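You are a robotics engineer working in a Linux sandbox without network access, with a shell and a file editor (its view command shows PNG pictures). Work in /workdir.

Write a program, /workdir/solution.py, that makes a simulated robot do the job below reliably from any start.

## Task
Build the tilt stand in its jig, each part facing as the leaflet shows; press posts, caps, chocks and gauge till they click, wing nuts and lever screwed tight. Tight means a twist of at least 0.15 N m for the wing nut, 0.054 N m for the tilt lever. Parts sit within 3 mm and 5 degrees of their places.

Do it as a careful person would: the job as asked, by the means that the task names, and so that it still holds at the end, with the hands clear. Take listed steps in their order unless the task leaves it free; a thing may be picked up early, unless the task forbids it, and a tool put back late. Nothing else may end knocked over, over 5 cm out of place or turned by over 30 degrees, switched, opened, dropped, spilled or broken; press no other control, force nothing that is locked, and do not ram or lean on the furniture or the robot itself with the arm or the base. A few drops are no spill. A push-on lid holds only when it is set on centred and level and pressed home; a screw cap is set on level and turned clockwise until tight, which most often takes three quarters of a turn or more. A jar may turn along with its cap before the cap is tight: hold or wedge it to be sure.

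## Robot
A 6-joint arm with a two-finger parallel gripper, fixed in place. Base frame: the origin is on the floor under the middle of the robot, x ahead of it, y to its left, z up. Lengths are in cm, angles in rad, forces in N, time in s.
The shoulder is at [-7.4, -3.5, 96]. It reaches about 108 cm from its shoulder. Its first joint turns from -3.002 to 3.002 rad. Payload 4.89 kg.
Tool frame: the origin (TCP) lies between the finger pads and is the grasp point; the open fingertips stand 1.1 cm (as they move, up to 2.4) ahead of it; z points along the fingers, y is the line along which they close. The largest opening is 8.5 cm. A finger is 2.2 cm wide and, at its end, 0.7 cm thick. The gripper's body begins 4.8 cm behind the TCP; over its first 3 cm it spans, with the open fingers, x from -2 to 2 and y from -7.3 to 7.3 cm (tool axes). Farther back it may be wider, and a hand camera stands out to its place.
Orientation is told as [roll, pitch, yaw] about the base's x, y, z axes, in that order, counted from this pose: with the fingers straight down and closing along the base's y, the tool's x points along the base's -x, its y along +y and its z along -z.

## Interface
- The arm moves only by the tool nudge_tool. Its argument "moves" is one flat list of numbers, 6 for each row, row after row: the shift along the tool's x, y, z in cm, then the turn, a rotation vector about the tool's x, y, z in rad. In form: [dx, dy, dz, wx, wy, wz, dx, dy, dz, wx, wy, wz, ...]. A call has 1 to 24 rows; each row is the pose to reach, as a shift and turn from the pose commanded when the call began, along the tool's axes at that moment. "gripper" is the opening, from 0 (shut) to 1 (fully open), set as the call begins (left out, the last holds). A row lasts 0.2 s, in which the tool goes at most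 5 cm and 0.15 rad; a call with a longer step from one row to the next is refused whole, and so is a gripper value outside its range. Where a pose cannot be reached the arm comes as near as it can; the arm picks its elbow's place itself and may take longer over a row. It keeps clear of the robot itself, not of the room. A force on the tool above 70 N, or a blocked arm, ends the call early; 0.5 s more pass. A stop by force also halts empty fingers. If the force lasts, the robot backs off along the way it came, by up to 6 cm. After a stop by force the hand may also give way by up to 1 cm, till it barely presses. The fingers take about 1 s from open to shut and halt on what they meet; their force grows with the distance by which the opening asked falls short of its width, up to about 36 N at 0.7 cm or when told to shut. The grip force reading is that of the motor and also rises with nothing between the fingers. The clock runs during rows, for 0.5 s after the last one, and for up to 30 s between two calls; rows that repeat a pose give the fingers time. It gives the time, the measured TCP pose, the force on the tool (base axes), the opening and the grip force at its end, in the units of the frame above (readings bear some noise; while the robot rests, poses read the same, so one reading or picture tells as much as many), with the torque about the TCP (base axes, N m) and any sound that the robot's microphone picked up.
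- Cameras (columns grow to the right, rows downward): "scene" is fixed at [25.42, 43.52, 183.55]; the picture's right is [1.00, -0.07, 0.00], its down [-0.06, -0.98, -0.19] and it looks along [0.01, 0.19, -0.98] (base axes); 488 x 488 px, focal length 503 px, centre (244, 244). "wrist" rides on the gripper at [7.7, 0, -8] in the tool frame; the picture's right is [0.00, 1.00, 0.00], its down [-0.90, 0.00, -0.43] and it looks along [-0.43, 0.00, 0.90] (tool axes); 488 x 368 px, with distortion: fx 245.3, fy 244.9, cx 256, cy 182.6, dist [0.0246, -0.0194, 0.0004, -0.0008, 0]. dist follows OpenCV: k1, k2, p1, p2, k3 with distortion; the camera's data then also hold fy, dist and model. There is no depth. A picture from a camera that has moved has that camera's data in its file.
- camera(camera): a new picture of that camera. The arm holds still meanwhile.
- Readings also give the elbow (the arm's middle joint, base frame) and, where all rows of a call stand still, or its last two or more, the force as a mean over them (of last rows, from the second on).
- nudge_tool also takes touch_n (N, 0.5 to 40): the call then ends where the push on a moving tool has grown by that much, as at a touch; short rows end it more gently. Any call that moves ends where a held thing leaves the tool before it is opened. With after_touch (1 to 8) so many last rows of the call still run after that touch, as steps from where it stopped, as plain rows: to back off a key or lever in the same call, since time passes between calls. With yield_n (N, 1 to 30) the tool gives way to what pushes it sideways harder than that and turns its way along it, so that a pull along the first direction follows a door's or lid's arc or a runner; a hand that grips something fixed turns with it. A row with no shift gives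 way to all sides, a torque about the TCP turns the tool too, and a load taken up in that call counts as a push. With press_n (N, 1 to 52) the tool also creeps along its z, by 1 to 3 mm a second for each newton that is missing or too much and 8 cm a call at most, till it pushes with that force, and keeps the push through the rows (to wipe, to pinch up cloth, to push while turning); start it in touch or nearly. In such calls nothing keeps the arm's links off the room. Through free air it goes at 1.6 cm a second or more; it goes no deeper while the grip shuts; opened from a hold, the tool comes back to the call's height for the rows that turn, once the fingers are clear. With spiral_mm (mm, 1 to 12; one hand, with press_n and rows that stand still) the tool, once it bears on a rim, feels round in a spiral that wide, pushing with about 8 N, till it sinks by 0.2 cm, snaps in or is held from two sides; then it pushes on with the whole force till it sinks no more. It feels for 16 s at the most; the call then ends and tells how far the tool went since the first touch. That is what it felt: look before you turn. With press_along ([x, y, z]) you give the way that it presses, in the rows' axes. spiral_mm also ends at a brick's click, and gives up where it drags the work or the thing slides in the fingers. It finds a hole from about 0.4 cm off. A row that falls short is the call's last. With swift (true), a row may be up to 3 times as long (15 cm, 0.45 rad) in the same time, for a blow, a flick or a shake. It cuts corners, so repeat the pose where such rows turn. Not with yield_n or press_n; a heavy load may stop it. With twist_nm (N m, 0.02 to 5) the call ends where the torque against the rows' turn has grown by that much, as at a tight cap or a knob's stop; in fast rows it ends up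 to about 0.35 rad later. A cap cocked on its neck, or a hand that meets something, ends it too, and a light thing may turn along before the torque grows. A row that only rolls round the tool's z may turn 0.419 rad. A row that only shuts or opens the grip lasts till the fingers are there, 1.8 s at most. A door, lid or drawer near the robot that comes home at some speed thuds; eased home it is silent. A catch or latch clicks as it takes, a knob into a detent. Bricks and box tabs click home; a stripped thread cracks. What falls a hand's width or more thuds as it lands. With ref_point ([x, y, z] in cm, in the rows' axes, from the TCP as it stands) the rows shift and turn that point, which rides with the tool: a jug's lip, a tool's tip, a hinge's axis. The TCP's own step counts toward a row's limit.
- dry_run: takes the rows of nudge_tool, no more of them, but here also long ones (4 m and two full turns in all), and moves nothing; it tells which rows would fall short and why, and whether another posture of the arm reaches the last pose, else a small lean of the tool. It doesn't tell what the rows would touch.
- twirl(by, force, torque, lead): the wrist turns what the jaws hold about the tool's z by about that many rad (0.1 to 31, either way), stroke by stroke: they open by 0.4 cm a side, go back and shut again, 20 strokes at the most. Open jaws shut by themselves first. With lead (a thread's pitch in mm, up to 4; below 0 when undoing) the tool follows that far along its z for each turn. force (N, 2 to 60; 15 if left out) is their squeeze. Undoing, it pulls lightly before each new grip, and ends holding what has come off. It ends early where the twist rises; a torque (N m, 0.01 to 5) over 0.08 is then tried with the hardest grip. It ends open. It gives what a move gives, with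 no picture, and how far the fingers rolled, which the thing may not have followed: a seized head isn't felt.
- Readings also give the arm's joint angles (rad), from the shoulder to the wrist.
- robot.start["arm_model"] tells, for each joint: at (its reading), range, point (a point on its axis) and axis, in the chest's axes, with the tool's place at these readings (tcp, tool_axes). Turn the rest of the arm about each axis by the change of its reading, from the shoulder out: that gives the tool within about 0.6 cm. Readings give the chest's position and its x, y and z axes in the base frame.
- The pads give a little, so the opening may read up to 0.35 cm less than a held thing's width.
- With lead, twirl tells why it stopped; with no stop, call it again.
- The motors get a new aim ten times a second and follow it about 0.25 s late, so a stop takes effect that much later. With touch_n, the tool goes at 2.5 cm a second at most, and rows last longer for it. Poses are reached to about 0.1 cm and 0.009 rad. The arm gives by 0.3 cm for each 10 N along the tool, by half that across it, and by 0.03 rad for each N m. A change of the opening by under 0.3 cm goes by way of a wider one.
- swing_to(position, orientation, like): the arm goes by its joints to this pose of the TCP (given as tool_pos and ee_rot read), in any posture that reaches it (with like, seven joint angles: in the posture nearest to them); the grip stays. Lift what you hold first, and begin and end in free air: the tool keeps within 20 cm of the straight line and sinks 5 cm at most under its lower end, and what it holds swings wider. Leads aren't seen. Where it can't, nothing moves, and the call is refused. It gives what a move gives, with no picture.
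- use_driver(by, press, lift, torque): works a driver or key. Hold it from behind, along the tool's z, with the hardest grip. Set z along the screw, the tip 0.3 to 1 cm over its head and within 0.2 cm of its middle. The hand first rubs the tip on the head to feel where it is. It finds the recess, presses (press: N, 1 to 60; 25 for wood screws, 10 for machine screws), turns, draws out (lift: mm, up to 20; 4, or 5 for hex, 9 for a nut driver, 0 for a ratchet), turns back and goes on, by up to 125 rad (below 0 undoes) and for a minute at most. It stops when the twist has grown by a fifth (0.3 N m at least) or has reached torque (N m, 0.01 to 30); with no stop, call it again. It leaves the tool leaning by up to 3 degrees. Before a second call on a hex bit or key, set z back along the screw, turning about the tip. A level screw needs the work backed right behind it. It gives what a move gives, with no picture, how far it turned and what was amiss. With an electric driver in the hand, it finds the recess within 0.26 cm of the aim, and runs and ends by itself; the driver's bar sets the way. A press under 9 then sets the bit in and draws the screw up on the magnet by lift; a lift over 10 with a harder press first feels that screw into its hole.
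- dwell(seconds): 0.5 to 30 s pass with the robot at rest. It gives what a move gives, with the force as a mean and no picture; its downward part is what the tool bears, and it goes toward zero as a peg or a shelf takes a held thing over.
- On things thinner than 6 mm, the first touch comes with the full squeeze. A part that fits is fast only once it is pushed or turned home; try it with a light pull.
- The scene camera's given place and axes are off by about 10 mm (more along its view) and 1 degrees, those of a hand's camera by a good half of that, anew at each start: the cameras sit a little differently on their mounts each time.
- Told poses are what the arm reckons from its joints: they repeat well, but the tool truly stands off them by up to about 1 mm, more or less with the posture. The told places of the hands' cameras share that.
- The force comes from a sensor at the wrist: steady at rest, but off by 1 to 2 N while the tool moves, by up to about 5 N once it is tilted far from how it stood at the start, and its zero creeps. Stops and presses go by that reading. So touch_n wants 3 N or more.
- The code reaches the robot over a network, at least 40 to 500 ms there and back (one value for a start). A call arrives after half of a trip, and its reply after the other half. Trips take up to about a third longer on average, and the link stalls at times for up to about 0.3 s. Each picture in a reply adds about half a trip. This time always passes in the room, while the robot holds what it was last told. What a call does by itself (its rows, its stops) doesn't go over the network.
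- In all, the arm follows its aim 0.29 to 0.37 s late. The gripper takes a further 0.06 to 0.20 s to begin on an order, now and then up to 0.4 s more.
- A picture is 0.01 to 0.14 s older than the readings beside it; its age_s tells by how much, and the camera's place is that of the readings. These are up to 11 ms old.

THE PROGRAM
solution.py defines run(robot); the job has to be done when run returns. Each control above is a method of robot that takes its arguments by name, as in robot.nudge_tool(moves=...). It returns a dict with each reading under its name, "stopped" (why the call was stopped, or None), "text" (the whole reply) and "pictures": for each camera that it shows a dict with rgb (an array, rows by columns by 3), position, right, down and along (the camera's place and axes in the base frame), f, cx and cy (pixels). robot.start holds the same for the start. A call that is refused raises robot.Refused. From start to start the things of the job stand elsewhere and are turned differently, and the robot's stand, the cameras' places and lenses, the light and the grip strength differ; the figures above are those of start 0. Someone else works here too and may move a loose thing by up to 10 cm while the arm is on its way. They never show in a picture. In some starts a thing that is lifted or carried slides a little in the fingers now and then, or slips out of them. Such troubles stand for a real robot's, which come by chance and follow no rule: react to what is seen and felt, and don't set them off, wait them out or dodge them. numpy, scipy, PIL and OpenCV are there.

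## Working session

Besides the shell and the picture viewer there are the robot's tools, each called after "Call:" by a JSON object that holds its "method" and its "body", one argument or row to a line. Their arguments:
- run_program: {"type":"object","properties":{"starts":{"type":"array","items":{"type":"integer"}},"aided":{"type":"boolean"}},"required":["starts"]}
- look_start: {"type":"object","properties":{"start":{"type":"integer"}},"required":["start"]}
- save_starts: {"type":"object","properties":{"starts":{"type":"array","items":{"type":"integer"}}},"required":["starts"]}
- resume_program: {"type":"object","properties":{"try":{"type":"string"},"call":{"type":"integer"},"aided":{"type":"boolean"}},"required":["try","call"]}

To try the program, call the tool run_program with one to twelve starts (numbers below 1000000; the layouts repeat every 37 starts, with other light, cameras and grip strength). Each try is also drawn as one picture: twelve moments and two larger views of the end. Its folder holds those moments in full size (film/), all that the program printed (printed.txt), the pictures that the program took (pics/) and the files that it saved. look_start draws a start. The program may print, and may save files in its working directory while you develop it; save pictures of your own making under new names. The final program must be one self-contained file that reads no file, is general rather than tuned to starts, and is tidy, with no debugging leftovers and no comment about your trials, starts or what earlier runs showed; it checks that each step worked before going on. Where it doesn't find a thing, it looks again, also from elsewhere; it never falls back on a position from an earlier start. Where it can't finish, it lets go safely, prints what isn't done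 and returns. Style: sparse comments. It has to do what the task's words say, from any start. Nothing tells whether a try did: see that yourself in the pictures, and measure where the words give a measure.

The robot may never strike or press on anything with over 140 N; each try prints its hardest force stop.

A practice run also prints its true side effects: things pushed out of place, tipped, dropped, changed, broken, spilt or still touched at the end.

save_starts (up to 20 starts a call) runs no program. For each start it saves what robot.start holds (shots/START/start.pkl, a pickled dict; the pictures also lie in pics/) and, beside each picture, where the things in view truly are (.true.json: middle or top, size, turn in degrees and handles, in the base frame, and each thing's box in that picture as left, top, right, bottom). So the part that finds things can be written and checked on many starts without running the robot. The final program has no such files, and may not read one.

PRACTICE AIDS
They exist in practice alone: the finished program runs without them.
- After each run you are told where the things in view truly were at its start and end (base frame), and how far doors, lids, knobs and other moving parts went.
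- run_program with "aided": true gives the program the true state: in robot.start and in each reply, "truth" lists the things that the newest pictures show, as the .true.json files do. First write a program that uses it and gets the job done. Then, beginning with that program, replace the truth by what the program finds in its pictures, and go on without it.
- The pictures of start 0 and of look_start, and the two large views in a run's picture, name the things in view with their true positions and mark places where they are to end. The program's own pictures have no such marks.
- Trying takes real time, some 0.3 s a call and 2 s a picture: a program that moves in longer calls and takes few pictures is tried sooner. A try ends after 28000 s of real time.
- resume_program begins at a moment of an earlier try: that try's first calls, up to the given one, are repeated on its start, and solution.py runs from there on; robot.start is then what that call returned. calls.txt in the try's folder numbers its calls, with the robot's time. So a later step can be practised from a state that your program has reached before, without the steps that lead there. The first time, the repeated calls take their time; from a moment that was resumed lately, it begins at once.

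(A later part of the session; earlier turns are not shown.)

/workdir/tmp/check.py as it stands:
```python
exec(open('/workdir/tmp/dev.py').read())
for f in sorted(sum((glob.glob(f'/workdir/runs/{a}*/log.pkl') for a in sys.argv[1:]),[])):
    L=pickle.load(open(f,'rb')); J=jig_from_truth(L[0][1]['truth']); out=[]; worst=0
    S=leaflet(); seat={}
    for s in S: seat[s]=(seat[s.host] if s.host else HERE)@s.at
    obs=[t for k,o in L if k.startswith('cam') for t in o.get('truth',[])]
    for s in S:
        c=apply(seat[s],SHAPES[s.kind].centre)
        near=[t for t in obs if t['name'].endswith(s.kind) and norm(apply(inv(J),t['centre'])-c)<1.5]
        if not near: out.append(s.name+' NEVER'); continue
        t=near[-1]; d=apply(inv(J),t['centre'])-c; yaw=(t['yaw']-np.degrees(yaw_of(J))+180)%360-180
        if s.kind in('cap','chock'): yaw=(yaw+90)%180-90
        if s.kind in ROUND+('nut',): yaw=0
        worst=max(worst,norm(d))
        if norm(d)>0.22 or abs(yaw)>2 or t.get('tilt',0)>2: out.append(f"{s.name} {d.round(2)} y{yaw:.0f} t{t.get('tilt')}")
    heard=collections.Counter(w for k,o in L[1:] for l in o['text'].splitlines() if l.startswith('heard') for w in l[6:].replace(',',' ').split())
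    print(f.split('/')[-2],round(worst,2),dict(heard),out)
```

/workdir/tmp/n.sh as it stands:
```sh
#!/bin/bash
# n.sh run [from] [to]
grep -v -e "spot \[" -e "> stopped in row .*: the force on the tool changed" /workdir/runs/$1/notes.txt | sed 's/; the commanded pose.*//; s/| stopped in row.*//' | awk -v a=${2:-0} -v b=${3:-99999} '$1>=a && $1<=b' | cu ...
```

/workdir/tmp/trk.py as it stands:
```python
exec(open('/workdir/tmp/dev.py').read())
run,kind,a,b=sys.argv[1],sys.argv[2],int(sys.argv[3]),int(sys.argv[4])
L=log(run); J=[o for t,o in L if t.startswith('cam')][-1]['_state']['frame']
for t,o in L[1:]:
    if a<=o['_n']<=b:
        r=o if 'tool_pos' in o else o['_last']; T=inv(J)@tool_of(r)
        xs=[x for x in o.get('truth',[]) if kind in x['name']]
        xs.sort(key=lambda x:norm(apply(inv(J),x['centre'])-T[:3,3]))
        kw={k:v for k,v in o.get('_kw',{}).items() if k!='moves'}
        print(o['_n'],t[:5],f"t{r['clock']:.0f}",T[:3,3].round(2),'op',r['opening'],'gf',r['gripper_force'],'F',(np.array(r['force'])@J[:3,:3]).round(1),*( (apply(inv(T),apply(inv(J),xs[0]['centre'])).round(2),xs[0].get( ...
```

Call:
{"method": "run_program", "body": {
  "starts": [112,113,114,115,116,117,118,119,120,121,122,123],
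  "aided": true
}}

```text
start 112: the program ran to its end; ended at 1360 s after 627 calls; force stops 0; side effects: none; picture: runs/023_start112/film.png
truly, at the start (base frame, cm): bearing upright middle [64.8, 40.5, 78.9], turned 26.0 degrees; thick washer middle [52.8, 41.2, 76.8], turned -45.0 degrees; bearing upright middle [50.0, 54.8, 78.1], turned -94.0 degrees; thick washer middle [57.2, 45.6, 76.8], turned -45.0 degrees; tilt platform middle [99.5, 21.3, 78.0], turned -45.0 degrees; wing nut middle [60.5, 48.2, 76.7], turned 171.0 degrees; rest post middle [83.1, 12.4, 78.5], turned -45.0 degrees; wing nut middle [53.8, 60.6, 74.9], turned -92.0 degrees; rest post middle [86.6, 8.8, 78.5], turned -45.0 degrees; bearing cap middle [42.3, 47.7, 74.7], turned -82.0 degrees; wheel chock middle [70.9, 43.6, 76.6], turned 140.0 degrees; bearing cap middle [72.0, 56.3, 76.5], turned 142.0 degrees; wheel chock middle [88.5, 36.5, 76.6], turned 9.0 degrees; angle gauge middle [68.8, 48.2, 77.3], turned 7.0 degrees; tilt lever middle [87.7, 14.1, 79.2], turned 91.0 degrees; stand base middle [78.1, 30.1, 77.3], turned -45.0 degrees
truly, at the end (base frame, cm): bearing upright middle [73.1, 37.4, 79.8], turned -45.0 degrees; thick washer middle [88.1, 27.5, 77.6], turned 37.0 degrees; bearing upright middle [85.5, 25.0, 79.8], turned -45.0 degrees; thick washer middle [75.6, 39.9, 77.6], turned 7.0 degrees; tilt platform middle [77.6, 28.3, 82.5], turned -45.0 degrees; wing nut middle [75.7, 39.9, 78.7], turned 147.0 degrees; wing nut middle [88.1, 27.5, 78.7], turned 138.0 degrees; bearing cap middle [84.4, 23.8, 83.0], turned 135.0 degrees; wheel chock middle [73.0, 32.4, 83.5], turned 135.0 degrees; bearing cap middle [72.0, 36.3, 83.0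], turned -45.0 degrees; wheel chock middle [80.5, 24.9, 83.5], turned -45.0 degrees; angle gauge middle [73.1, 25.0, 84.1], turned -45.0 degrees; tilt lever middle [85.7, 22.4, 85.8], turned -89.0 degrees; stand base middle [78.2, 30.0, 77.3], turned -45.0 degrees; blue project board middle [79.9, 31.8, 75.8], turned -45.0 degrees; tilt stand leaflet middle [98.6, 53.0, 87.3], turned -46.0 degrees
151 t305 INJECT washer [5.397 3.733 12.324]
155 t313 LOST washer 0 [8.813 5.31 9.894]
360 t804 INJECT post [7.718 -6.011 12.614]
364 t812 LOST post 0 [4.324 -5.333 12.504]
The tilt stand is built.
cpu 50 real 1886

start 113: the program ran to its end; ended at 1333 s after 664 calls; force stops 0; side effects: none; picture: runs/023_start113/film.png
truly, at the start (base frame, cm): bearing upright middle [54.5, 21.4, 78.9], turned 93.0 degrees; thick washer middle [45.8, 34.2, 76.8], turned -45.0 degrees; bearing upright middle [40.4, 30.3, 77.1], turned 46.0 degrees; thick washer middle [50.1, 38.5, 76.8], turned -45.0 degrees; tilt platform middle [92.4, 14.2, 78.0], turned -45.0 degrees; wing nut middle [58.6, 54.2, 76.7], turned 68.0 degrees; rest post middle [76.0, 5.3, 78.5], turned -45.0 degrees; wing nut middle [51.5, 30.5, 76.7], turned 18.0 degrees; rest post middle [79.5, 1.8, 78.5], turned -45.0 degrees; bearing cap middle [49.8, 49.1, 76.5], turned 107.0 degrees; wheel chock middle [53.7, 55.9, 75.8], turned 13.0 degrees; bearing cap middle [63.3, 53.7, 76.5], turned 140.0 degrees; wheel chock middle [40.5, 43.3, 74.8], turned 173.0 degrees; angle gauge middle [42.5, 49.0, 75.5], turned 7.0 degrees; tilt lever middle [92.1, -2.7, 79.2], turned -27.0 degrees; stand base middle [71.1, 23.0, 77.3], turned -45.0 degrees
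truly, at the end (base frame, cm): bearing upright middle [66.0, 30.4, 79.8], turned -45.0 degrees; thick washer middle [81.0, 20.4, 77.6], turned -75.0 degrees; bearing upright middle [78.4, 17.8, 79.8], turned -45.0 degrees; tilt platform middle [70.5, 21.3, 82.5], turned -45.0 degrees; wing nut middle [81.0, 20.4, 78.7], turned 131.0 degrees; wing nut middle [68.6, 32.9, 78.7], turned 141.0 degrees; bearing cap middle [77.3, 16.7, 83.0], turned -45.0 degrees; wheel chock middle [73.3, 17.8, 83.5], turned 134.0 degrees; bearing cap middle [64.9, 29.2, 83.0], turned -45.0 degrees; wheel chock middle [65.9, 25.4, 83.5], turned 134.0 degrees; angle gauge middle [65.9, 18.0, 84.1], turned -45.0 degrees; tilt lever middle [78.5, 15.4, 85.8], turned -72.0 degrees; stand base middle [71.1, 23.0, 77.3], turned -45.0 degrees; blue project board middle [72.8, 24.8, 75.8], turned -45.0 degrees; tilt stand leaflet middle [100.1, 39.5, 87.3], turned -52.0 degrees
103 t201 INJECT washer [-8.824 5.195 6.054]
107 t208 LOST washer 0 [-8.817 5.188 10.044]
120 t230 IN PLACE washer
397 t813 INJECT cap [-3.275 1.126 14.744]
401 t821 LOST cap 0 [2.714 0.735 18.804]
521 t1046 INJECT chock [5.428 -1.926 11.014]
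525 t1053 LOST chock 0 [5.491 -1.834 14.944]
607 t1204 INJECT lever [10.739 -0.083 16.794]
611 t1211 LOST lever 0 [10.711 -0.238 19.994]
The tilt stand is built.
cpu 52 real 1805

start 114: the program ran to its end; ended at 1774 s after 973 calls; force stops 0; side effects: none; picture: runs/023_start114/film.png
truly, at the start (base frame, cm): bearing upright middle [56.6, 30.5, 78.9], turned -45.0 degrees; thick washer middle [45.8, 34.2, 76.8], turned -45.0 degrees; bearing upright middle [47.8, 29.6, 78.9], turned 156.0 degrees; thick washer middle [50.1, 38.5, 76.8], turned -45.0 degrees; tilt platform middle [92.4, 14.2, 78.0], turned -45.0 degrees; wing nut middle [69.2, 40.3, 76.7], turned -30.0 degrees; rest post middle [76.0, 5.3, 78.5], turned -45.0 degrees; wing nut middle [35.9, 35.5, 74.9], turned -169.0 degrees; rest post middle [79.5, 1.8, 78.5], turned -45.0 degrees; bearing cap middle [61.7, 42.2, 76.5], turned -64.0 degrees; wheel chock middle [84.4, 29.8, 76.6], turned 139.0 degrees; bearing cap middle [59.8, 15.3, 76.5], turned -67.0 degrees; wheel chock middle [36.5, 42.4, 74.8], turned -102.0 degrees; angle gauge middle [56.9, 56.8, 77.3], turned 27.0 degrees; tilt lever middle [81.5, 7.9, 79.2], turned 130.0 degrees
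truly, at the end (base frame, cm): bearing upright middle [77.1, 22.3, 79.8], turned -43.0 degrees; thick washer middle [92.5, 13.1, 77.6], turned -7.0 degrees; bearing upright middle [90.1, 10.4, 79.8], turned -43.0 degrees; thick washer middle [79.5, 25.0, 77.6], turned -57.0 degrees; tilt platform middle [82.1, 13.5, 82.5], turned -42.0 degrees; wing nut middle [79.6, 25.0, 78.7], turned -50.0 degrees; rest post middle [75.7, 14.4, 79.4], turned -51.0 degrees; wing nut middle [92.5, 13.1, 78.7], turned 133.0 degrees; bearing cap middle [76.0, 21.2, 83.0], turned -41.0 degrees; wheel chock middle [77.3, 17.3, 83.5], turned -43.0 degrees; bearing cap middle [89.0, 9.3, 83.0], turned 137.0 degrees; wheel chock middle [85.1, 10.1, 83.5], turned -42.0 degrees; angle gauge middle [70.1, 45.8, 76.8], turned -72.0 degrees; tilt lever middle [93.4, 0.6, 79.2], turned 132.0 degrees; tilt stand leaflet middle [94.2, 45.9, 87.3], turned -46.0 degrees; stand base middle [82.5, 15.2, 77.3], turned -43.0 degrees
425 t843 INJECT cap [-9.363 -6.941 11.973]
429 t850 LOST cap 0 [-5.658 -5.725 15.903]
456 t903 SHIFTED
518 t1019 HUNT chock 0 9
536 t1050 HUNT chock 12 5
580 t1127 HUNT chock 24 1
798 t1490 INJECT gauge [-30.021 14.033 4.516]
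802 t1497 LOST gauge 0 [-30.021 14.047 8.466]
Stopped: no hold on a gauge. Not done: gauge, lever
cpu 105 real 2360

start 115: the program ran to its end; ended at 1364 s after 842 calls; force stops 0; side effects: ts lever on the floor; picture: runs/023_start115/film.png
truly, at the start (base frame, cm): bearing upright middle [48.1, 41.2, 78.9], turned -80.0 degrees; thick washer middle [38.7, 41.2, 76.8], turned -45.0 degrees; bearing upright middle [47.8, 58.2, 78.9], turned -71.0 degrees; thick washer middle [43.1, 45.6, 76.8], turned -45.0 degrees; tilt platform middle [85.3, 21.3, 78.0], turned -45.0 degrees; wing nut middle [43.9, 63.7, 74.9], turned -111.0 degrees; rest post middle [68.9, 12.4, 78.5], turned -45.0 degrees; wing nut middle [36.0, 36.4, 74.7], turned 118.0 degrees; rest post middle [72.5, 8.8, 78.5], turned -45.0 degrees; bearing cap middle [39.2, 48.1, 76.5], turned -136.0 degrees; wheel chock middle [64.5, 44.8, 76.6], turned 135.0 degrees; bearing cap middle [71.0, 41.7, 76.5], turned 139.0 degrees; wheel chock middle [45.7, 26.7, 74.8], turned -152.0 degrees; angle gauge middle [32.5, 44.3, 77.3], turned -16.0 degrees; tilt lever middle [60.3, 13.1, 77.4], turned 133.0 degrees; stand base middle [64.0, 30.1, 77.3], turned -45.0 degrees
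truly, at the end (base frame, cm): bearing upright middle [71.4, 24.9, 79.8], turned -45.0 degrees; bearing upright middle [58.9, 37.4, 79.8], turned -45.0 degrees; tilt platform middle [63.4, 28.4, 82.5], turned -45.0 degrees; wing nut middle [61.5, 40.0, 78.7], turned -24.0 degrees; rest post middle [57.1, 29.6, 79.4], turned 37.0 degrees; wing nut middle [73.9, 27.5, 78.7], turned 139.0 degrees; bearing cap middle [57.8, 36.3, 83.0], turned 134.0 degrees; wheel chock middle [66.3, 24.9, 83.5], turned 135.0 degrees; bearing cap middle [70.2, 23.8, 83.0], turned 135.0 degrees; wheel chock middle [58.8, 32.4, 83.5], turned -45.0 degrees; angle gauge middle [58.9, 25.0, 84.1], turned -45.0 degrees
50 t79 INJECT upright [-10.993 -0.997 10.664]
54 t85 LOST upright 0 [-8.758 -0.036 14.084]
204 t317 INJECT nut [-17.483 6.5 8.824]
208 t323 LOST nut 0 [-12.406 5.763 12.974]
365 t628 INJECT post [-1.102 -5.843 10.084]
369 t633 LOST post 0 [-4.623 -5.305 12.434]
478 t788 INJECT cap [-5.78 7.325 14.404]
482 t794 LOST cap 0 [-6.36 5.783 18.384]
495 t812 NO PLAN cap [-5.754 7.232 1.479]
686 t1108 INJECT lever [10.056 -8.292 17.454]
690 t1114 LOST lever 0 [10.205 -5.64 21.524]
697 t1123 HUNT lever 0 4
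721 t1174 HUNT lever 12 6
769 t1253 HUNT lever 24 7
Stopped: no lever is found. Not done: lever
cpu 129 real 1816

start 116: the program ran to its end; ended at 455 s after 310 calls; force stops 0; side effects: none; picture: runs/023_start116/film.png
truly, at the start (base frame, cm): bearing upright middle [45.4, 57.8, 77.1], turned -14.0 degrees; thick washer middle [45.8, 41.2, 76.8], turned -45.0 degrees; bearing upright middle [52.6, 31.6, 78.9], turned -115.0 degrees; thick washer middle [50.1, 45.6, 76.8], turned -45.0 degrees; tilt platform middle [92.4, 21.3, 78.0], turned -45.0 degrees; wing nut middle [56.0, 64.1, 74.9], turned 53.0 degrees; rest post middle [76.0, 12.4, 78.5], turned -45.0 degrees; wing nut middle [76.3, 40.7, 76.7], turned -171.0 degrees; rest post middle [79.5, 8.8, 78.5], turned -45.0 degrees; bearing cap middle [43.0, 45.1, 76.5], turned -170.0 degrees; wheel chock middle [64.7, 61.0, 76.6], turned -164.0 degrees; bearing cap middle [67.3, 64.5, 74.7], turned -152.0 degrees; wheel chock middle [52.8, 40.7, 76.6], turned -86.0 degrees; angle gauge middle [69.7, 55.6, 77.3], turned -40.0 degrees; tilt lever middle [82.3, 14.7, 79.2], turned -135.0 degrees
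truly, at the end (base frame, cm): bearing upright middle [78.4, 25.0, 79.8], turned -45.0 degrees; thick washer middle [86.7, 26.7, 75.9], turned -65.0 degrees; bearing upright middle [66.0, 37.5, 79.8], turned -45.0 degrees; thick washer middle [68.5, 40.1, 77.6], turned 10.0 degrees; tilt platform middle [92.4, 21.3, 78.0], turned -45.0 degrees; wing nut middle [56.0, 64.1, 74.9], turned 53.0 degrees; rest post middle [76.0, 12.4, 78.5], turned -45.0 degrees; wing nut middle [76.3, 40.7, 76.7], turned -171.0 degrees; rest post middle [79.6, 8.8, 78.5], turned -45.0 degrees; bearing cap middle [43.0, 45.1, 76.5], turned -170.0 degrees; wheel chock middle [64.7, 61.0, 76.6], turned -164.0 degrees; bearing cap middle [67.3, 64.5, 74.7], turned -152.0 degrees; wheel chock middle [52.8, 40.7, 76.6], turned -86.0 degrees; angle gauge middle [69.7, 55.6, 77.3], turned -40.0 degrees; tilt lever middle [82.3, 14.7, 79.2], turned -135.0 degrees; stand base middle [71.1, 30.1, 77.3], turned -45.0 degrees
148 t230 INJECT washer [-5.032 -0.798 12.563]
152 t236 LOST washer 0 [5.229 3.86 16.753]
182 t282 LOST washer 0 [8.842 5.238 6.703]
189 t292 HUNT washer 0 1
213 t327 HUNT washer 12 5
243 t367 NO PLAN washer [13.42 8.702 0.15]
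249 t374 NO PLAN washer [13.426 8.71 0.15]
255 t382 NO PLAN washer [13.415 8.715 0.15]
261 t390 NO PLAN washer [13.418 8.715 0.15]
267 t398 NO PLAN washer [13.414 8.721 0.151]
273 t406 NO PLAN washer [13.406 8.714 0.15]
279 t414 NO PLAN washer [13.424 8.707 0.15]
285 t422 NO PLAN washer [13.418 8.718 0.15]
291 t429 NO PLAN washer [13.405 8.722 0.15]
297 t438 NO PLAN washer [13.404 8.72 0.15]
303 t445 NO PLAN washer [13.397 8.71 0.15]
309 t453 NO PLAN washer [13.415 8.719 0.15]
Stopped: no hold on a washer. Not done: right washer, left wing nut, right wing nut, left post, right post, platform, left cap, right cap, left chock, right chock, gauge, lever
cpu 43 real 597

start 117: the program ran to its end; ended at 1280 s after 789 calls; force stops 0; side effects: none; picture: runs/023_start117/film.png
truly, at the start (base frame, cm): bearing upright middle [68.0, 47.9, 78.9], turned 132.0 degrees; thick washer middle [45.8, 41.2, 76.8], turned -45.0 degrees; bearing upright middle [56.9, 42.4, 78.9], turned -25.0 degrees; thick washer middle [50.1, 45.6, 76.8], turned -45.0 degrees; tilt platform middle [92.4, 21.3, 78.0], turned -45.0 degrees; wing nut middle [44.9, 54.2, 74.7], turned -157.0 degrees; rest post middle [76.0, 12.4, 78.5], turned -45.0 degrees; wing nut middle [42.6, 36.6, 74.9], turned -92.0 degrees; rest post middle [79.5, 8.8, 78.5], turned -45.0 degrees; bearing cap middle [52.0, 64.1, 74.7], turned 119.0 degrees; wheel chock middle [51.1, 57.2, 76.6], turned -76.0 degrees; bearing cap middle [39.5, 44.0, 76.5], turned -38.0 degrees; wheel chock middle [85.6, 38.0, 76.6], turned 127.0 degrees; angle gauge middle [36.8, 51.8, 75.5], turned 83.0 degrees; tilt lever middle [71.6, 6.9, 77.4], turned 111.0 degrees
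truly, at the end (base frame, cm): bearing upright middle [78.4, 25.0, 79.8], turned -46.0 degrees; thick washer middle [81.0, 27.5, 77.6], turned -13.0 degrees; bearing upright middle [66.0, 37.5, 79.8], turned -45.0 degrees; thick washer middle [68.5, 40.0, 77.6], turned -6.0 degrees; tilt platform middle [70.5, 28.4, 82.5], turned -45.0 degrees; wing nut middle [80.9, 27.5, 78.7], turned -46.0 degrees; wing nut middle [68.6, 40.0, 78.7], turned 147.0 degrees; bearing cap middle [77.3, 23.9, 83.0], turned -46.0 degrees; wheel chock middle [65.9, 32.5, 83.5], turned -45.0 degrees; bearing cap middle [64.9, 36.3, 83.0], turned 135.0 degrees; wheel chock middle [73.3, 25.0, 83.5], turned -45.0 degrees; angle gauge middle [65.9, 25.1, 84.1], turned -45.0 degrees; tilt lever middle [78.6, 22.5, 85.8], turned -62.0 degrees; stand base middle [71.1, 30.1, 77.3], turned -45.0 degrees; blue project board middle [72.8, 31.8, 75.8], turned -45.0 degrees; tilt stand leaflet middle [91.0, 55.4, 87.3], turned -41.0 degrees
49 t83 INJECT upright [-8.809 -0.057 10.244]
53 t89 LOST upright 0 [-8.823 -0.085 14.264]
66 t107 IN PLACE upright
85 t137 LOST upright 0 [6.932 0.967 10.714]
110 t172 INJECT upright [8.876 -0.031 10.244]
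114 t178 LOST upright 0 [8.912 -0.01 14.164]
166 t250 PUT BACK right upright
372 t583 INJECT nut [-9.391 8.563 10.534]
376 t588 LOST nut 0 [1.632 6.585 14.454]
453 t703 LOST nut 0 [-10.133 8.528 10.544]
The tilt stand is built.
cpu 62 real 1829

start 118: the program ran to its end; ended at 1482 s after 820 calls; force stops 0; side effects: none; picture: runs/023_start118/film.png
truly, at the start (base frame, cm): bearing upright middle [44.8, 50.1, 78.9], turned -106.0 degrees; thick washer middle [42.2, 37.7, 76.8], turned -45.0 degrees; bearing upright middle [48.6, 32.5, 78.9], turned 64.0 degrees; thick washer middle [46.6, 42.1, 76.8], turned -45.0 degrees; tilt platform middle [88.9, 17.7, 78.0], turned -45.0 degrees; wing nut middle [53.5, 37.3, 76.7], turned 146.0 degrees; rest post middle [72.5, 8.8, 78.5], turned -45.0 degrees; wing nut middle [74.3, 34.6, 76.7], turned 91.0 degrees; rest post middle [76.0, 5.3, 78.5], turned -45.0 degrees; bearing cap middle [39.1, 31.3, 74.7], turned 38.0 degrees; wheel chock middle [46.5, 58.3, 74.8], turned 21.0 degrees; bearing cap middle [35.6, 50.4, 74.7], turned 149.0 degrees; wheel chock middle [80.4, 32.7, 76.6], turned -7.0 degrees; angle gauge middle [55.1, 59.6, 77.3], turned 82.0 degrees; tilt lever middle [58.8, 15.1, 77.4], turned -2.0 degrees
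truly, at the end (base frame, cm): bearing upright middle [74.9, 21.4, 79.8], turned -45.0 degrees; thick washer middle [77.4, 24.0, 77.6], turned -8.0 degrees; bearing upright middle [62.5, 33.8, 79.8], turned -45.0 degrees; thick washer middle [65.0, 36.4, 77.6], turned -94.0 degrees; tilt platform middle [67.0, 24.8, 82.5], turned -45.0 degrees; wing nut middle [65.0, 36.4, 78.7], turned 149.0 degrees; wing nut middle [77.4, 23.9, 78.7], turned -42.0 degrees; bearing cap middle [73.7, 20.3, 83.0], turned -45.0 degrees; wheel chock middle [69.9, 21.3, 83.5], turned -45.0 degrees; bearing cap middle [61.3, 32.7, 83.0], turned -45.0 degrees; wheel chock middle [62.4, 28.8, 83.5], turned -46.0 degrees; angle gauge middle [62.4, 21.4, 84.1], turned -46.0 degrees; tilt lever middle [75.1, 18.9, 85.8], turned 141.0 degrees; stand base middle [67.5, 26.5, 77.3], turned -45.0 degrees; blue project board middle [69.3, 28.3, 75.8], turned -45.0 degrees; tilt stand leaflet middle [85.1, 51.7, 87.3], turned -45.0 degrees
51 t89 INJECT upright [-13.255 -5.169 10.653]
55 t95 LOST upright 0 [-11.615 -3.416 14.673]
105 t175 INJECT upright [-14.543 -0.078 15.693]
109 t181 LOST upright 0 [-2.854 -0.014 19.593]
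239 t404 INJECT nut [-7.776 5.968 8.133]
243 t410 LOST nut 0 [-8.434 5.48 12.143]
423 t794 INJECT post [9.203 -7.826 10.133]
427 t801 LOST post 0 [-1.114 -5.854 14.143]
446 t831 NO PLAN post [-3.605 -6.801 0.678]
467 t868 INJECT post [-4.473 -5.338 10.083]
471 t875 LOST post 0 [-4.558 -5.494 12.343]
The tilt stand is built.
cpu 63 real 1918

start 119: the program ran to its end; ended at 1281 s after 691 calls; force stops 0; side effects: none; picture: runs/023_start119/film.png
truly, at the start (base frame, cm): bearing upright middle [36.5, 43.6, 77.1], turned 82.0 degrees; thick washer middle [45.8, 34.2, 76.8], turned -45.0 degrees; bearing upright middle [57.5, 43.9, 78.9], turned -34.0 degrees; thick washer middle [50.1, 38.5, 76.8], turned -45.0 degrees; tilt platform middle [92.4, 14.2, 78.0], turned -45.0 degrees; wing nut middle [51.5, 46.7, 76.7], turned 160.0 degrees; rest post middle [76.0, 5.3, 78.5], turned -45.0 degrees; wing nut middle [49.7, 51.1, 74.9], turned -117.0 degrees; rest post middle [79.5, 1.8, 78.5], turned -45.0 degrees; bearing cap middle [65.8, 54.1, 76.5], turned -56.0 degrees; wheel chock middle [45.7, 25.6, 74.8], turned -133.0 degrees; bearing cap middle [61.7, 16.5, 76.5], turned 27.0 degrees; wheel chock middle [58.9, 54.4, 76.6], turned 179.0 degrees; angle gauge middle [77.2, 39.9, 77.3], turned 156.0 degrees; tilt lever middle [93.3, -4.2, 77.4], turned 59.0 degrees; stand base middle [71.1, 23.0, 77.3], turned -45.0 degrees
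truly, at the end (base frame, cm): bearing upright middle [78.4, 17.9, 79.8], turned -45.0 degrees; thick washer middle [81.0, 20.4, 77.6], turned -57.0 degrees; bearing upright middle [66.0, 30.4, 79.8], turned -45.0 degrees; thick washer middle [68.6, 32.9, 77.6], turned 8.0 degrees; tilt platform middle [70.5, 21.3, 82.5], turned -45.0 degrees; wing nut middle [68.6, 32.9, 78.7], turned 143.0 degrees; wing nut middle [81.0, 20.4, 78.7], turned 129.0 degrees; bearing cap middle [77.3, 16.7, 83.0], turned -45.0 degrees; wheel chock middle [73.4, 17.8, 83.5], turned 135.0 degrees; bearing cap middle [64.8, 29.2, 83.0], turned 135.0 degrees; wheel chock middle [66.0, 25.3, 83.5], turned -46.0 degrees; angle gauge middle [66.0, 17.9, 84.1], turned -45.0 degrees; tilt lever middle [78.7, 15.4, 85.8], turned -10.0 degrees; stand base middle [71.1, 23.0, 77.3], turned -45.0 degrees; blue project board middle [72.8, 24.7, 75.8], turned -45.0 degrees; tilt stand leaflet middle [92.9, 48.9, 87.3], turned -48.0 degrees
341 t672 INJECT platform [-0.333 4.752 14.574]
345 t678 LOST platform 0 [-0.29 4.639 15.644]
358 t699 IN PLACE platform
435 t823 INJECT chock [-5.238 -1.882 11.224]
439 t829 LOST chock 0 [-5.274 -1.747 15.304]
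519 t960 INJECT chock [-7.175 -6.28 14.694]
523 t967 LOST chock 0 [-1.745 -4.469 18.574]
624 t1139 INJECT lever [18.817 -1.097 17.374]
628 t1146 LOST lever 0 [12.792 -0.236 21.334]
The tilt stand is built.
cpu 71 real 1698

start 120: the program ran to its end; ended at 1133 s after 681 calls; force stops 0; side effects: none; picture: runs/023_start120/film.png
truly, at the start (base frame, cm): bearing upright middle [66.6, 20.2, 77.1], turned -126.0 degrees; thick washer middle [49.3, 44.8, 76.8], turned -45.0 degrees; bearing upright middle [56.3, 33.1, 78.9], turned -156.0 degrees; thick washer middle [53.7, 49.1, 76.8], turned -45.0 degrees; tilt platform middle [96.0, 24.8, 78.0], turned -45.0 degrees; wing nut middle [53.0, 40.7, 76.7], turned -46.0 degrees; rest post middle [79.5, 15.9, 78.5], turned -45.0 degrees; wing nut middle [44.8, 46.5, 76.7], turned 18.0 degrees; rest post middle [83.1, 12.4, 78.5], turned -45.0 degrees; bearing cap middle [48.4, 53.5, 76.5], turned 50.0 degrees; wheel chock middle [71.9, 66.6, 74.8], turned 41.0 degrees; bearing cap middle [65.5, 64.7, 76.5], turned -138.0 degrees; wheel chock middle [78.9, 46.2, 76.6], turned 158.0 degrees; angle gauge middle [63.2, 43.3, 77.3], turned -168.0 degrees; tilt lever middle [95.5, 4.9, 77.4], turned -68.0 degrees
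truly, at the end (base frame, cm): bearing upright middle [82.0, 28.5, 79.8], turned -45.0 degrees; thick washer middle [84.5, 31.1, 77.6], turned -23.0 degrees; bearing upright middle [69.6, 41.0, 79.8], turned -45.0 degrees; thick washer middle [72.1, 43.5, 77.6], turned 55.0 degrees; tilt platform middle [74.1, 31.9, 82.5], turned -45.0 degrees; wing nut middle [72.1, 43.5, 78.7], turned -30.0 degrees; wing nut middle [84.5, 31.1, 78.7], turned -42.0 degrees; bearing cap middle [68.4, 39.8, 83.0], turned -45.0 degrees; wheel chock middle [77.0, 28.4, 83.5], turned -45.0 degrees; bearing cap middle [80.8, 27.4, 83.0], turned -46.0 degrees; wheel chock middle [69.5, 35.9, 83.5], turned 135.0 degrees; angle gauge middle [69.6, 28.5, 84.1], turned -46.0 degrees; tilt lever middle [82.2, 26.0, 85.8], turned -77.0 degrees; stand base middle [74.6, 33.6, 77.3], turned -45.0 degrees; blue project board middle [76.4, 35.4, 75.8], turned -45.0 degrees; tilt stand leaflet middle [101.7, 53.2, 87.3], turned -47.0 degrees
52 t86 INJECT upright [-8.952 0.108 10.703]
56 t92 LOST upright 0 [-9.009 0.122 14.233]
69 t111 IN PLACE upright
280 t509 INJECT post [-1.176 -5.863 10.163]
284 t514 LOST post 0 [-4.542 -5.339 12.683]
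420 t717 INJECT cap [-15.957 10.285 14.643]
424 t723 LOST cap 0 [-6.638 6.308 18.493]
498 t836 INJECT chock [-25.7 13.329 5.453]
502 t843 LOST chock 0 [-26.112 5.607 8.643]
581 t961 INJECT gauge [0.061 -7.129 11.513]
585 t966 LOST gauge 0 [0.019 -7.157 15.483]
The tilt stand is built.
cpu 49 real 1539

start 121: the program ran to its end; ended at 1175 s after 731 calls; force stops 0; side effects: none; picture: runs/023_start121/film.png
truly, at the start (base frame, cm): bearing upright middle [47.5, 42.4, 78.9], turned 17.0 degrees; thick washer middle [42.2, 51.8, 76.8], turned -45.0 degrees; bearing upright middle [52.1, 52.8, 78.9], turned 138.0 degrees; thick washer middle [46.6, 56.2, 76.8], turned -45.0 degrees; tilt platform middle [91.2, 26.9, 77.8], turned -126.0 degrees; wing nut middle [35.4, 52.7, 74.9], turned -37.0 degrees; rest post middle [72.5, 23.0, 78.5], turned -45.0 degrees; wing nut middle [61.6, 60.6, 76.7], turned -131.0 degrees; rest post middle [76.0, 19.4, 78.5], turned -45.0 degrees; bearing cap middle [55.4, 68.7, 76.5], turned 15.0 degrees; wheel chock middle [54.3, 75.0, 76.6], turned 103.0 degrees; bearing cap middle [77.7, 49.1, 76.5], turned -126.0 degrees; wheel chock middle [35.1, 62.0, 74.8], turned -111.0 degrees; angle gauge middle [57.5, 34.3, 77.3], turned 59.0 degrees; tilt lever middle [77.4, 10.5, 77.4], turned -87.0 degrees; stand base middle [67.5, 40.7, 77.3], turned -45.0 degrees
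truly, at the end (base frame, cm): bearing upright middle [74.9, 35.6, 79.8], turned -45.0 degrees; thick washer middle [77.5, 38.2, 77.6], turned 97.0 degrees; bearing upright middle [62.4, 48.1, 79.8], turned -45.0 degrees; thick washer middle [65.0, 50.6, 77.6], turned -41.0 degrees; tilt platform middle [67.0, 39.1, 82.5], turned -45.0 degrees; wing nut middle [77.4, 38.2, 78.7], turned -31.0 degrees; wing nut middle [65.0, 50.6, 78.7], turned 161.0 degrees; bearing cap middle [73.8, 34.5, 83.0], turned 135.0 degrees; wheel chock middle [62.4, 43.1, 83.5], turned 135.0 degrees; bearing cap middle [61.3, 47.0, 83.0], turned -45.0 degrees; wheel chock middle [69.9, 35.6, 83.5], turned 135.0 degrees; angle gauge middle [62.4, 35.7, 84.1], turned -45.0 degrees; tilt lever middle [75.1, 33.2, 85.8], turned 48.0 degrees; stand base middle [67.5, 40.7, 77.3], turned -45.0 degrees; blue project board middle [69.3, 42.4, 75.8], turned -45.0 degrees; tilt stand leaflet middle [92.7, 63.8, 87.3], turned -56.0 degrees
128 t196 INJECT washer [-1.516 0.662 12.543]
132 t202 LOST washer 0 [8.836 5.202 16.633]
430 t714 INJECT cap [-4.613 4.042 14.453]
434 t720 LOST cap 0 [-1.24 3.059 18.423]
484 t790 INJECT chock [-24.115 9.218 12.273]
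488 t795 LOST chock 0 [-14.675 3.568 16.193]
665 t1060 INJECT lever [14.443 -3.05 17.403]
669 t1066 LOST lever 0 [10.639 -0.066 21.373]
The tilt stand is built.
cpu 60 real 1600

start 122: the program ran to its end; ended at 1323 s after 758 calls; force stops 0; side effects: none; picture: runs/023_start122/film.png
truly, at the start (base frame, cm): bearing upright middle [33.2, 50.7, 77.1], turned -84.0 degrees; thick washer middle [8.2, 56.5, 76.8], turned 0.0 degrees; bearing upright middle [11.7, 80.3, 78.9], turned -156.0 degrees; thick washer middle [8.2, 62.7, 76.8], turned 0.0 degrees; tilt platform middle [55.3, 75.4, 78.0], turned 0.0 degrees; wing nut middle [20.9, 53.8, 76.7], turned -78.0 degrees; rest post middle [50.0, 57.5, 78.5], turned 0.0 degrees; wing nut middle [3.3, 82.6, 76.7], turned -75.0 degrees; rest post middle [55.0, 57.5, 78.5], turned 0.0 degrees; bearing cap middle [10.8, 50.6, 74.7], turned 88.0 degrees; wheel chock middle [-2.9, 75.3, 74.8], turned -92.0 degrees; bearing cap middle [2.0, 55.4, 76.5], turned -139.0 degrees; wheel chock middle [27.5, 56.5, 76.6], turned 97.0 degrees; angle gauge middle [22.1, 79.3, 77.3], turned -165.0 degrees; tilt lever middle [58.9, 63.2, 79.2], turned 164.0 degrees
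truly, at the end (base frame, cm): bearing upright middle [25.2, 68.1, 79.8], turned 0.0 degrees; thick washer middle [42.8, 71.6, 77.6], turned -31.0 degrees; bearing upright middle [42.8, 68.1, 79.8], turned 0.0 degrees; thick washer middle [25.2, 71.8, 77.6], turned 0.0 degrees; tilt platform middle [34.8, 64.9, 82.5], turned 0.0 degrees; wing nut middle [25.2, 71.7, 78.7], turned 174.0 degrees; wing nut middle [42.8, 71.7, 78.7], turned 179.0 degrees; bearing cap middle [25.2, 66.5, 83.0], turned 0.0 degrees; wheel chock middle [39.3, 64.5, 83.5], turned 180.0 degrees; bearing cap middle [42.8, 66.5, 83.0], turned 0.0 degrees; wheel chock middle [28.7, 64.5, 83.5], turned -1.0 degrees; angle gauge middle [33.9, 59.3, 84.1], turned 0.0 degrees; tilt lever middle [44.7, 66.4, 85.8], turned 16.0 degrees; stand base middle [34.0, 66.5, 77.3], turned 0.0 degrees; blue project board middle [34.0, 69.0, 75.8], turned 0.0 degrees; tilt stand leaflet middle [27.3, 98.2, 87.3], turned -1.0 degrees
234 t416 INJECT nut [-15.819 12.036 8.094]
238 t422 LOST nut 0 [-8.397 10.145 12.094]
469 t824 INJECT chock [-5.911 -3.252 12.674]
473 t830 LOST chock 0 [-5.762 -1.982 15.504]
499 t869 INJECT chock [-14.956 1.317 13.094]
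503 t875 LOST chock 0 [-7.693 -1.274 16.974]
606 t1048 INJECT gauge [-3.162 -1.939 15.094]
610 t1055 LOST gauge 0 [-1.619 -4.607 19.134]
667 t1146 INJECT lever [12.426 -0.42 16.834]
671 t1153 LOST lever 0 [11.616 -0.141 20.864]
The tilt stand is built.
cpu 57 real 1774

start 123: the program ran to its end; ended at 1118 s after 659 calls; force stops 0; side effects: none; picture: runs/023_start123/film.png
truly, at the start (base frame, cm): bearing upright middle [56.1, 54.4, 78.9], turned -49.0 degrees; thick washer middle [42.2, 44.8, 76.8], turned -45.0 degrees; bearing upright middle [37.8, 55.1, 78.4], turned -141.0 degrees; thick washer middle [46.6, 49.1, 76.8], turned -45.0 degrees; tilt platform middle [88.9, 24.8, 78.0], turned -45.0 degrees; wing nut middle [55.1, 62.7, 76.7], turned 111.0 degrees; rest post middle [72.5, 15.9, 78.5], turned -45.0 degrees; wing nut middle [73.0, 52.0, 76.7], turned -64.0 degrees; rest post middle [76.0, 12.4, 78.5], turned -45.0 degrees; bearing cap middle [54.9, 68.6, 76.5], turned 127.0 degrees; wheel chock middle [65.0, 67.0, 74.8], turned -128.0 degrees; bearing cap middle [81.7, 40.8, 76.5], turned 151.0 degrees; wheel chock middle [35.4, 48.4, 76.6], turned -149.0 degrees; angle gauge middle [46.3, 59.6, 77.3], turned -171.0 degrees; tilt lever middle [85.6, 9.3, 79.2], turned 0.0 degrees
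truly, at the end (base frame, cm): bearing upright middle [62.5, 41.0, 79.8], turned -45.0 degrees; thick washer middle [65.0, 43.5, 77.6], turned 142.0 degrees; bearing upright middle [74.9, 28.5, 79.8], turned -45.0 degrees; thick washer middle [77.4, 31.0, 77.6], turned -106.0 degrees; tilt platform middle [67.0, 31.9, 82.5], turned -45.0 degrees; wing nut middle [77.4, 31.0, 78.7], turned 141.0 degrees; wing nut middle [65.0, 43.5, 78.7], turned -30.0 degrees; bearing cap middle [73.7, 27.3, 83.0], turned 135.0 degrees; wheel chock middle [69.9, 28.4, 83.5], turned -45.0 degrees; bearing cap middle [61.3, 39.9, 83.0], turned 135.0 degrees; wheel chock middle [62.4, 35.9, 83.5], turned -45.0 degrees; angle gauge middle [62.4, 28.5, 84.1], turned -46.0 degrees; tilt lever middle [75.1, 25.9, 85.8], turned -62.0 degrees; stand base middle [67.5, 33.6, 77.3], turned -45.0 degrees; blue project board middle [69.3, 35.4, 75.8], turned -45.0 degrees; tilt stand leaflet middle [91.4, 55.1, 87.3], turned -47.0 degrees
100 t162 INJECT washer [-20.987 -1.198 12.443]
104 t168 LOST washer 0 [-13.676 2.629 16.533]
398 t687 INJECT cap [-10.663 7.382 14.413]
402 t693 LOST cap 0 [-5.426 5.542 18.423]
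570 t955 INJECT gauge [-22.18 -0.1 15.033]
574 t961 LOST gauge 0 [-16.54 -1.708 19.093]
The tilt stand is built.
cpu 56 real 1572
```

```bash
cd /workdir; python3 tmp/check.py 023 | cut -c1-200; W=150 tmp/n.sh 023_start114 405 520; python3 tmp/trk.py 023_start114 "stand base" 420 460 | cut -c1-170
```

```text
023_start112 0.23 {'snap': 7} ['right washer [ 0.06  0.03 -0.02] y0 t180', 'left wing nut [ 0.22  0.03 -0.02] y0 t0']
023_start113 0.17 {'snap': 7} []
023_start114 0.12 {'snap': 7, 'pop': 1} ['right cap NEVER', 'left chock NEVER', 'right chock NEVER', 'gauge NEVER', 'lever NEVER']
023_start115 0.11 {'snap': 7, 'thud': 4} ['lever NEVER']
023_start116 0.09 {'thud': 1} ['right washer NEVER', 'left wing nut NEVER', 'right wing nut NEVER', 'left post NEVER', 'right post NEVER', 'platform NEVER', 'left cap NEVER', 'right cap NEVER', 'left 
023_start117 0.15 {'snap': 7} []
023_start118 0.14 {'snap': 7} []
023_start119 0.11 {'snap': 7, 'thud': 1} []
023_start120 0.18 {'snap': 7, 'thud': 1} []
023_start121 0.14 {'thud': 2, 'snap': 7} ['right washer [-0.01  0.1  -0.02] y0 t180']
023_start122 0.12 {'snap': 7, 'thud': 1} []
023_start123 0.13 {'snap': 7, 'thud': 2} []
410 t816 inspect cap 99 0.82 8.139 [-17.958 -10.045 0.635] 0.025
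410 t816 plan True 3.58 4.78 4.78 value -0.67 slant 0.025 0.006 G [0 0 2.484] to [8.808 0.021 6.442] 0.006
412 t821 last look [0.011 -0.018 -0.001 -0 0.004 0.005] 58 76
423 t839 grip cap 3.58 3.59 0.042 0.047 [-0.12 0.205 -0.25]
425 t843 INJECT cap [-9.363 -6.941 11.973]
429 t850 LOST cap 0 [-5.658 -5.725 15.903]
442 t872 inspect cap 80 0.69 5.831 [-8.628 -6.651 1.56] 0.022
442 t872 plan True 1.38 2.58 3.58 value -2.108 slant 0.022 0.006 G [0 1.3 3.008] to [8.808 0.021 6.442] 0.006
444 t878 last look [0.022 -0.057 -0.005 -0 0 0.002] 12 22
452 t890 grip cap 1.38 1.41 -0.012 -0.016 [-0.042 -0.325 -0.48]
454 t898    > heard: pop
455 t903    > heard: snap
456 t903 feel 5 0.36 [0.006 -0.006 -0.002 -0 -0.001 0.004]
456 t903 host [0.001 0.033 -0.002 -0 0 -0] 28 109
456 t903 SHIFTED
459 t914 feel 10 0.66 [-0.013 0.002 0.01 -0 -0 0.002]
461 t918 set down 1.021 [0.212 -0.212 0.1]
496 t980 inspect cap 93 0.73 7.967 [-23.585 -8.652 0.675] 0
496 t980 plan True 1.38 2.58 3.58 value -2.143 slant 0.131 0.135 G [0 -1.608 2.904] to [8.808 0.021 6.442] 0.006
498 t985 last look [0.037 -0.041 -0.012 -0.001 -0 0.003] 43 57
507 t999 grip cap 1.38 1.41 0.012 0.026 [0.189 0.311 -0.18]
510 t1006 feel 22 0.63 [0.035 0.004 -0.044 -0.003 -0.002 0]
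510 t1006 host [-0.025 0.045 0.027 -0 -0 0.004] 83 111
515 t1015    > heard: snap 
515 t1015 down 0 0.002 0.6 [0.094 0.633 -1.8] [0.009 -0.022]
518 t1019 SITS right cap [-0.025 0.085 -0.007 -0.002 0 0.002] 46 59
518 t1019 HUNT chock 0 9
420 nudge t834 [-31.95 -11.51   2.55] op 4.81 gf 0.1 F [-0.3  0.2 -0.5] [ 12.69 -16.17   0.74] 0 {} 
421 nudge t835 [-31.94 -11.54   2.46] op 4.81 gf 0.1 F [ 0.   0.3 -0.1] [ 12.65 -16.19   0.72] 0 {} 
422 nudge t837 [-31.95 -11.54   2.45] op 3.59 gf 5.3 F [ 0.1  0.1 -0.1] [ 12.67 -16.2    0.71] 0 {'gripper': 0.3976470588235294} 
423 nudge t839 [-31.95 -11.55   2.45] op 3.59 gf 25.5 F [-0.1  0.4 -0. ] [ 12.66 -16.2    0.71] 0 {'gripper': 0.0} 
424 nudge t841 [-31.96 -11.52   4.96] op 3.59 gf 26.3 F [-0.6  0.  -0.9] [ 12.73 -16.19   3.22] 0 {'touch_n': 15} 
425 nudge t843 [-23.31  -8.68  11.98] op 3.59 gf 26.0 F [-0.1  0.1 -0.5] [ -3.99 -11.05  10.43] 0 {} 
426 nudge t845 [-19.64  -7.48  11.94] op 4.77 gf 0.1 F [-0.7 -0.3 -0.2] [-6.14 -5.28 10.44] 0 {'gripper': 0.5623529411764706} 
427 nudge t847 [-19.56  -7.61  15.92] op 4.77 gf 0.0 F [-0.6  0.  -0.9] [-6.24 -5.25 14.42] 0 {} 
428 nudge t848 [-19.56  -7.6   15.91] op 0.0 gf 19.0 F [-0.3  0.2 -0.8] [-6.27 -5.21 14.41] 0 {'gripper': 0.0} 
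429 dwell t850 [-19.56  -7.6   15.91] op 0.0 gf 19.6 F [-0.6  0.1 -0.7] [-6.27 -5.21 14.41] 0 {'seconds': 1.0} 
430 nudge t852 [-19.5   -7.72  20.91] op 0.0 gf 19.7 F [-0.1  0.1 -0.6] [-6.35 -5.21 19.41] 0 {} 
431 nudge t855 [-16.57  -7.29  20.79] op 8.51 gf 0.1 F [-0.1  0.1 -0.4] [ 4.25 -4.95 19.16] 0 {'swift': True, 'gripper': 1.0} 
432 cam: t855 [-16.57  -7.29  20.79] op 8.51 gf 0.1 F [-0.1  0.1 -0.4] [ 4.25 -4.95 19.16] 0 {} 
433 nudge t858 [-20.8  -10.33  20.82] op 8.51 gf 0.1 F [-0.   0.6 -0.5] [-9.57 -2.83 19.87] 0 {'swift': True, 'gripper': 1.0} 
434 cam: t858 [-20.8  -10.33  20.82] op 8.51 gf 0.1 F [-0.   0.6 -0.5] [-9.57 -2.83 19.87] 0 {} 
435 nudge t861 [-21.38  -4.98  20.76] op 8.51 gf 0.0 F [-0.1  0.  -0.2] [-1.01  7.93 19.39] 0 {'swift': True, 'gripper': 1.0} 
436 cam: t861 [-21.38  -4.98  20.76] op 8.51 gf 0.0 F [-0.1  0.  -0.2] [-1.01  7.93 19.39] 0 {} 
437 nudge t864 [-23.93  -7.1   10.18] op 8.51 gf 0.1 F [ 0.2  0.4 -0. ] [ 1.36 10.9   9.23] 0 {'swift': True, 'gripper': 1.0} 
438 cam: t864 [-23.93  -7.1   10.18] op 8.51 gf 0.1 F [ 0.2  0.4 -0. ] [ 1.36 10.9   9.23] 0 {} 
439 nudge t868 [-24.42  -9.48  10.07] op 8.51 gf 0.1 F [-0.  -0.  -0.4] [-10.78   1.55  11.19] 0 {'swift': True, 'gripper': 1.0} 
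440 cam: t868 [-24.42  -9.48  10.07] op 8.51 gf 0.1 F [-0.  -0.  -0.4] [-10.78   1.55  11.19] 0 {} 
441 nudge t872 [-21.09  -9.96  10.06] op 8.51 gf 0.0 F [ 0.4  0.5 -0.7] [  1.47 -10.78   8.52] 0 {'swift': True, 'gripper': 1.0} 
442 cam: t872 [-21.09  -9.96  10.06] op 8.51 gf 0.0 F [ 0.4  0.5 -0.7] [  1.47 -10.78   8.52] 0 {} 
443 nudge t878 [-23.84  -8.8    7.38] op 2.55 gf 0.0 F [-0.   0.6 -0.4] [11.33 -4.18  6.1 ] 0 {'swift': True, 'gripper': 0.3035294117647059} 
444 cam: t878 [-23.84  -8.8    7.38] op 2.55 gf 0.0 F [-0.   0.6 -0.4] [11.33 -4.18  6.1 ] 0 {} 
445 nudge t879 [-23.73  -8.82   6.88] op 2.55 gf 0.0 F [-0.6  0.7  0.1] [11.23 -4.23  5.6 ] 0 {} 
446 nudge t882 [-23.83  -8.8    3.89] op 2.55 gf 0.0 F [-0.1  0.4 -0.5] [11.34 -4.26  2.61] 0 {'touch_n': 5} 
447 nudge t883 [-23.72  -8.69   3.92] op 2.55 gf 0.1 F [-0.4  0.3 -0.4] [11.24 -4.12  2.64] 0 {} 
448 nudge t884 [-23.83  -8.68   3.8 ] op 2.55 gf 0.1 F [ 0.2 -0.1 -0.5] [11.34 -4.08  2.52] 0 {} 
449 nudge t886 [-23.8   -8.78   3.9 ] op 2.55 gf 0.2 F [ 0.1  0.2 -0.4] [11.31 -4.27  2.62] 0 {} 
450 nudge t887 [-23.81  -8.67   3.9 ] op 2.55 gf 0.1 F [-0.3 -0.6 -0.5] [11.32 -4.08  2.62] 0 {} 
451 nudge t889 [-23.81  -8.67   3.91] op 1.41 gf 4.8 F [ 0.1 -0.4 -0.5] [11.31 -4.08  2.64] 0 {'gripper': 0.1388235294117647} 
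452 nudge t890 [-23.81  -8.67   3.91] op 1.41 gf 26.0 F [-0.4 -0.1 -0.5] [11.31 -4.08  2.64] 0 {'gripper': 0.0} 
453 nudge t892 [-23.75  -8.69   6.37] op 1.41 gf 25.7 F [-0.3  0.4 -0.7] [11.23 -4.08  5.1 ] 0 {'touch_n': 15} 
454 nudge t898 [-13.53  -6.11  13.61] op 1.41 gf 25.6 F [-14.4  -9.    7.3] [-7.21 -0.14  8.61] 20 {} 
455 nudge t903 [-5.25 -3.75 11.52] op 1.41 gf 25.6 F [-10.7   0.8   7.4] [3.99 6.11 6.12] 23 {} 
456 cam: t903 [-5.25 -3.75 11.52] op 1.41 gf 25.6 F [-10.7   0.8   7.4] [3.99 6.11 6.12] 23 {} 
457 nudge t910 [-15.89  -6.72  12.42] op 1.44 gf 26.7 F [ 0.2  0.3 -0.4] [-10.32 -13.74  10.97] 0 {} 
458 nudge t914 [-23.61  -8.79   5.51] op 1.44 gf 27.1 F [-0.1  0.1 -0.3] [24.93 -3.2   3.98] 0 {} 
459 cam: t914 [-23.61  -8.79   5.51] op 1.44 gf 27.1 F [-0.1  0.1 -0.3] [24.93 -3.2   3.98] 0 {} 
460 nudge t916 [-23.83  -8.74   4.94] op 1.44 gf 26.3 F [ 0.2 -0.1 -0.2] [25.09 -2.96  3.83] 0 {} 
```

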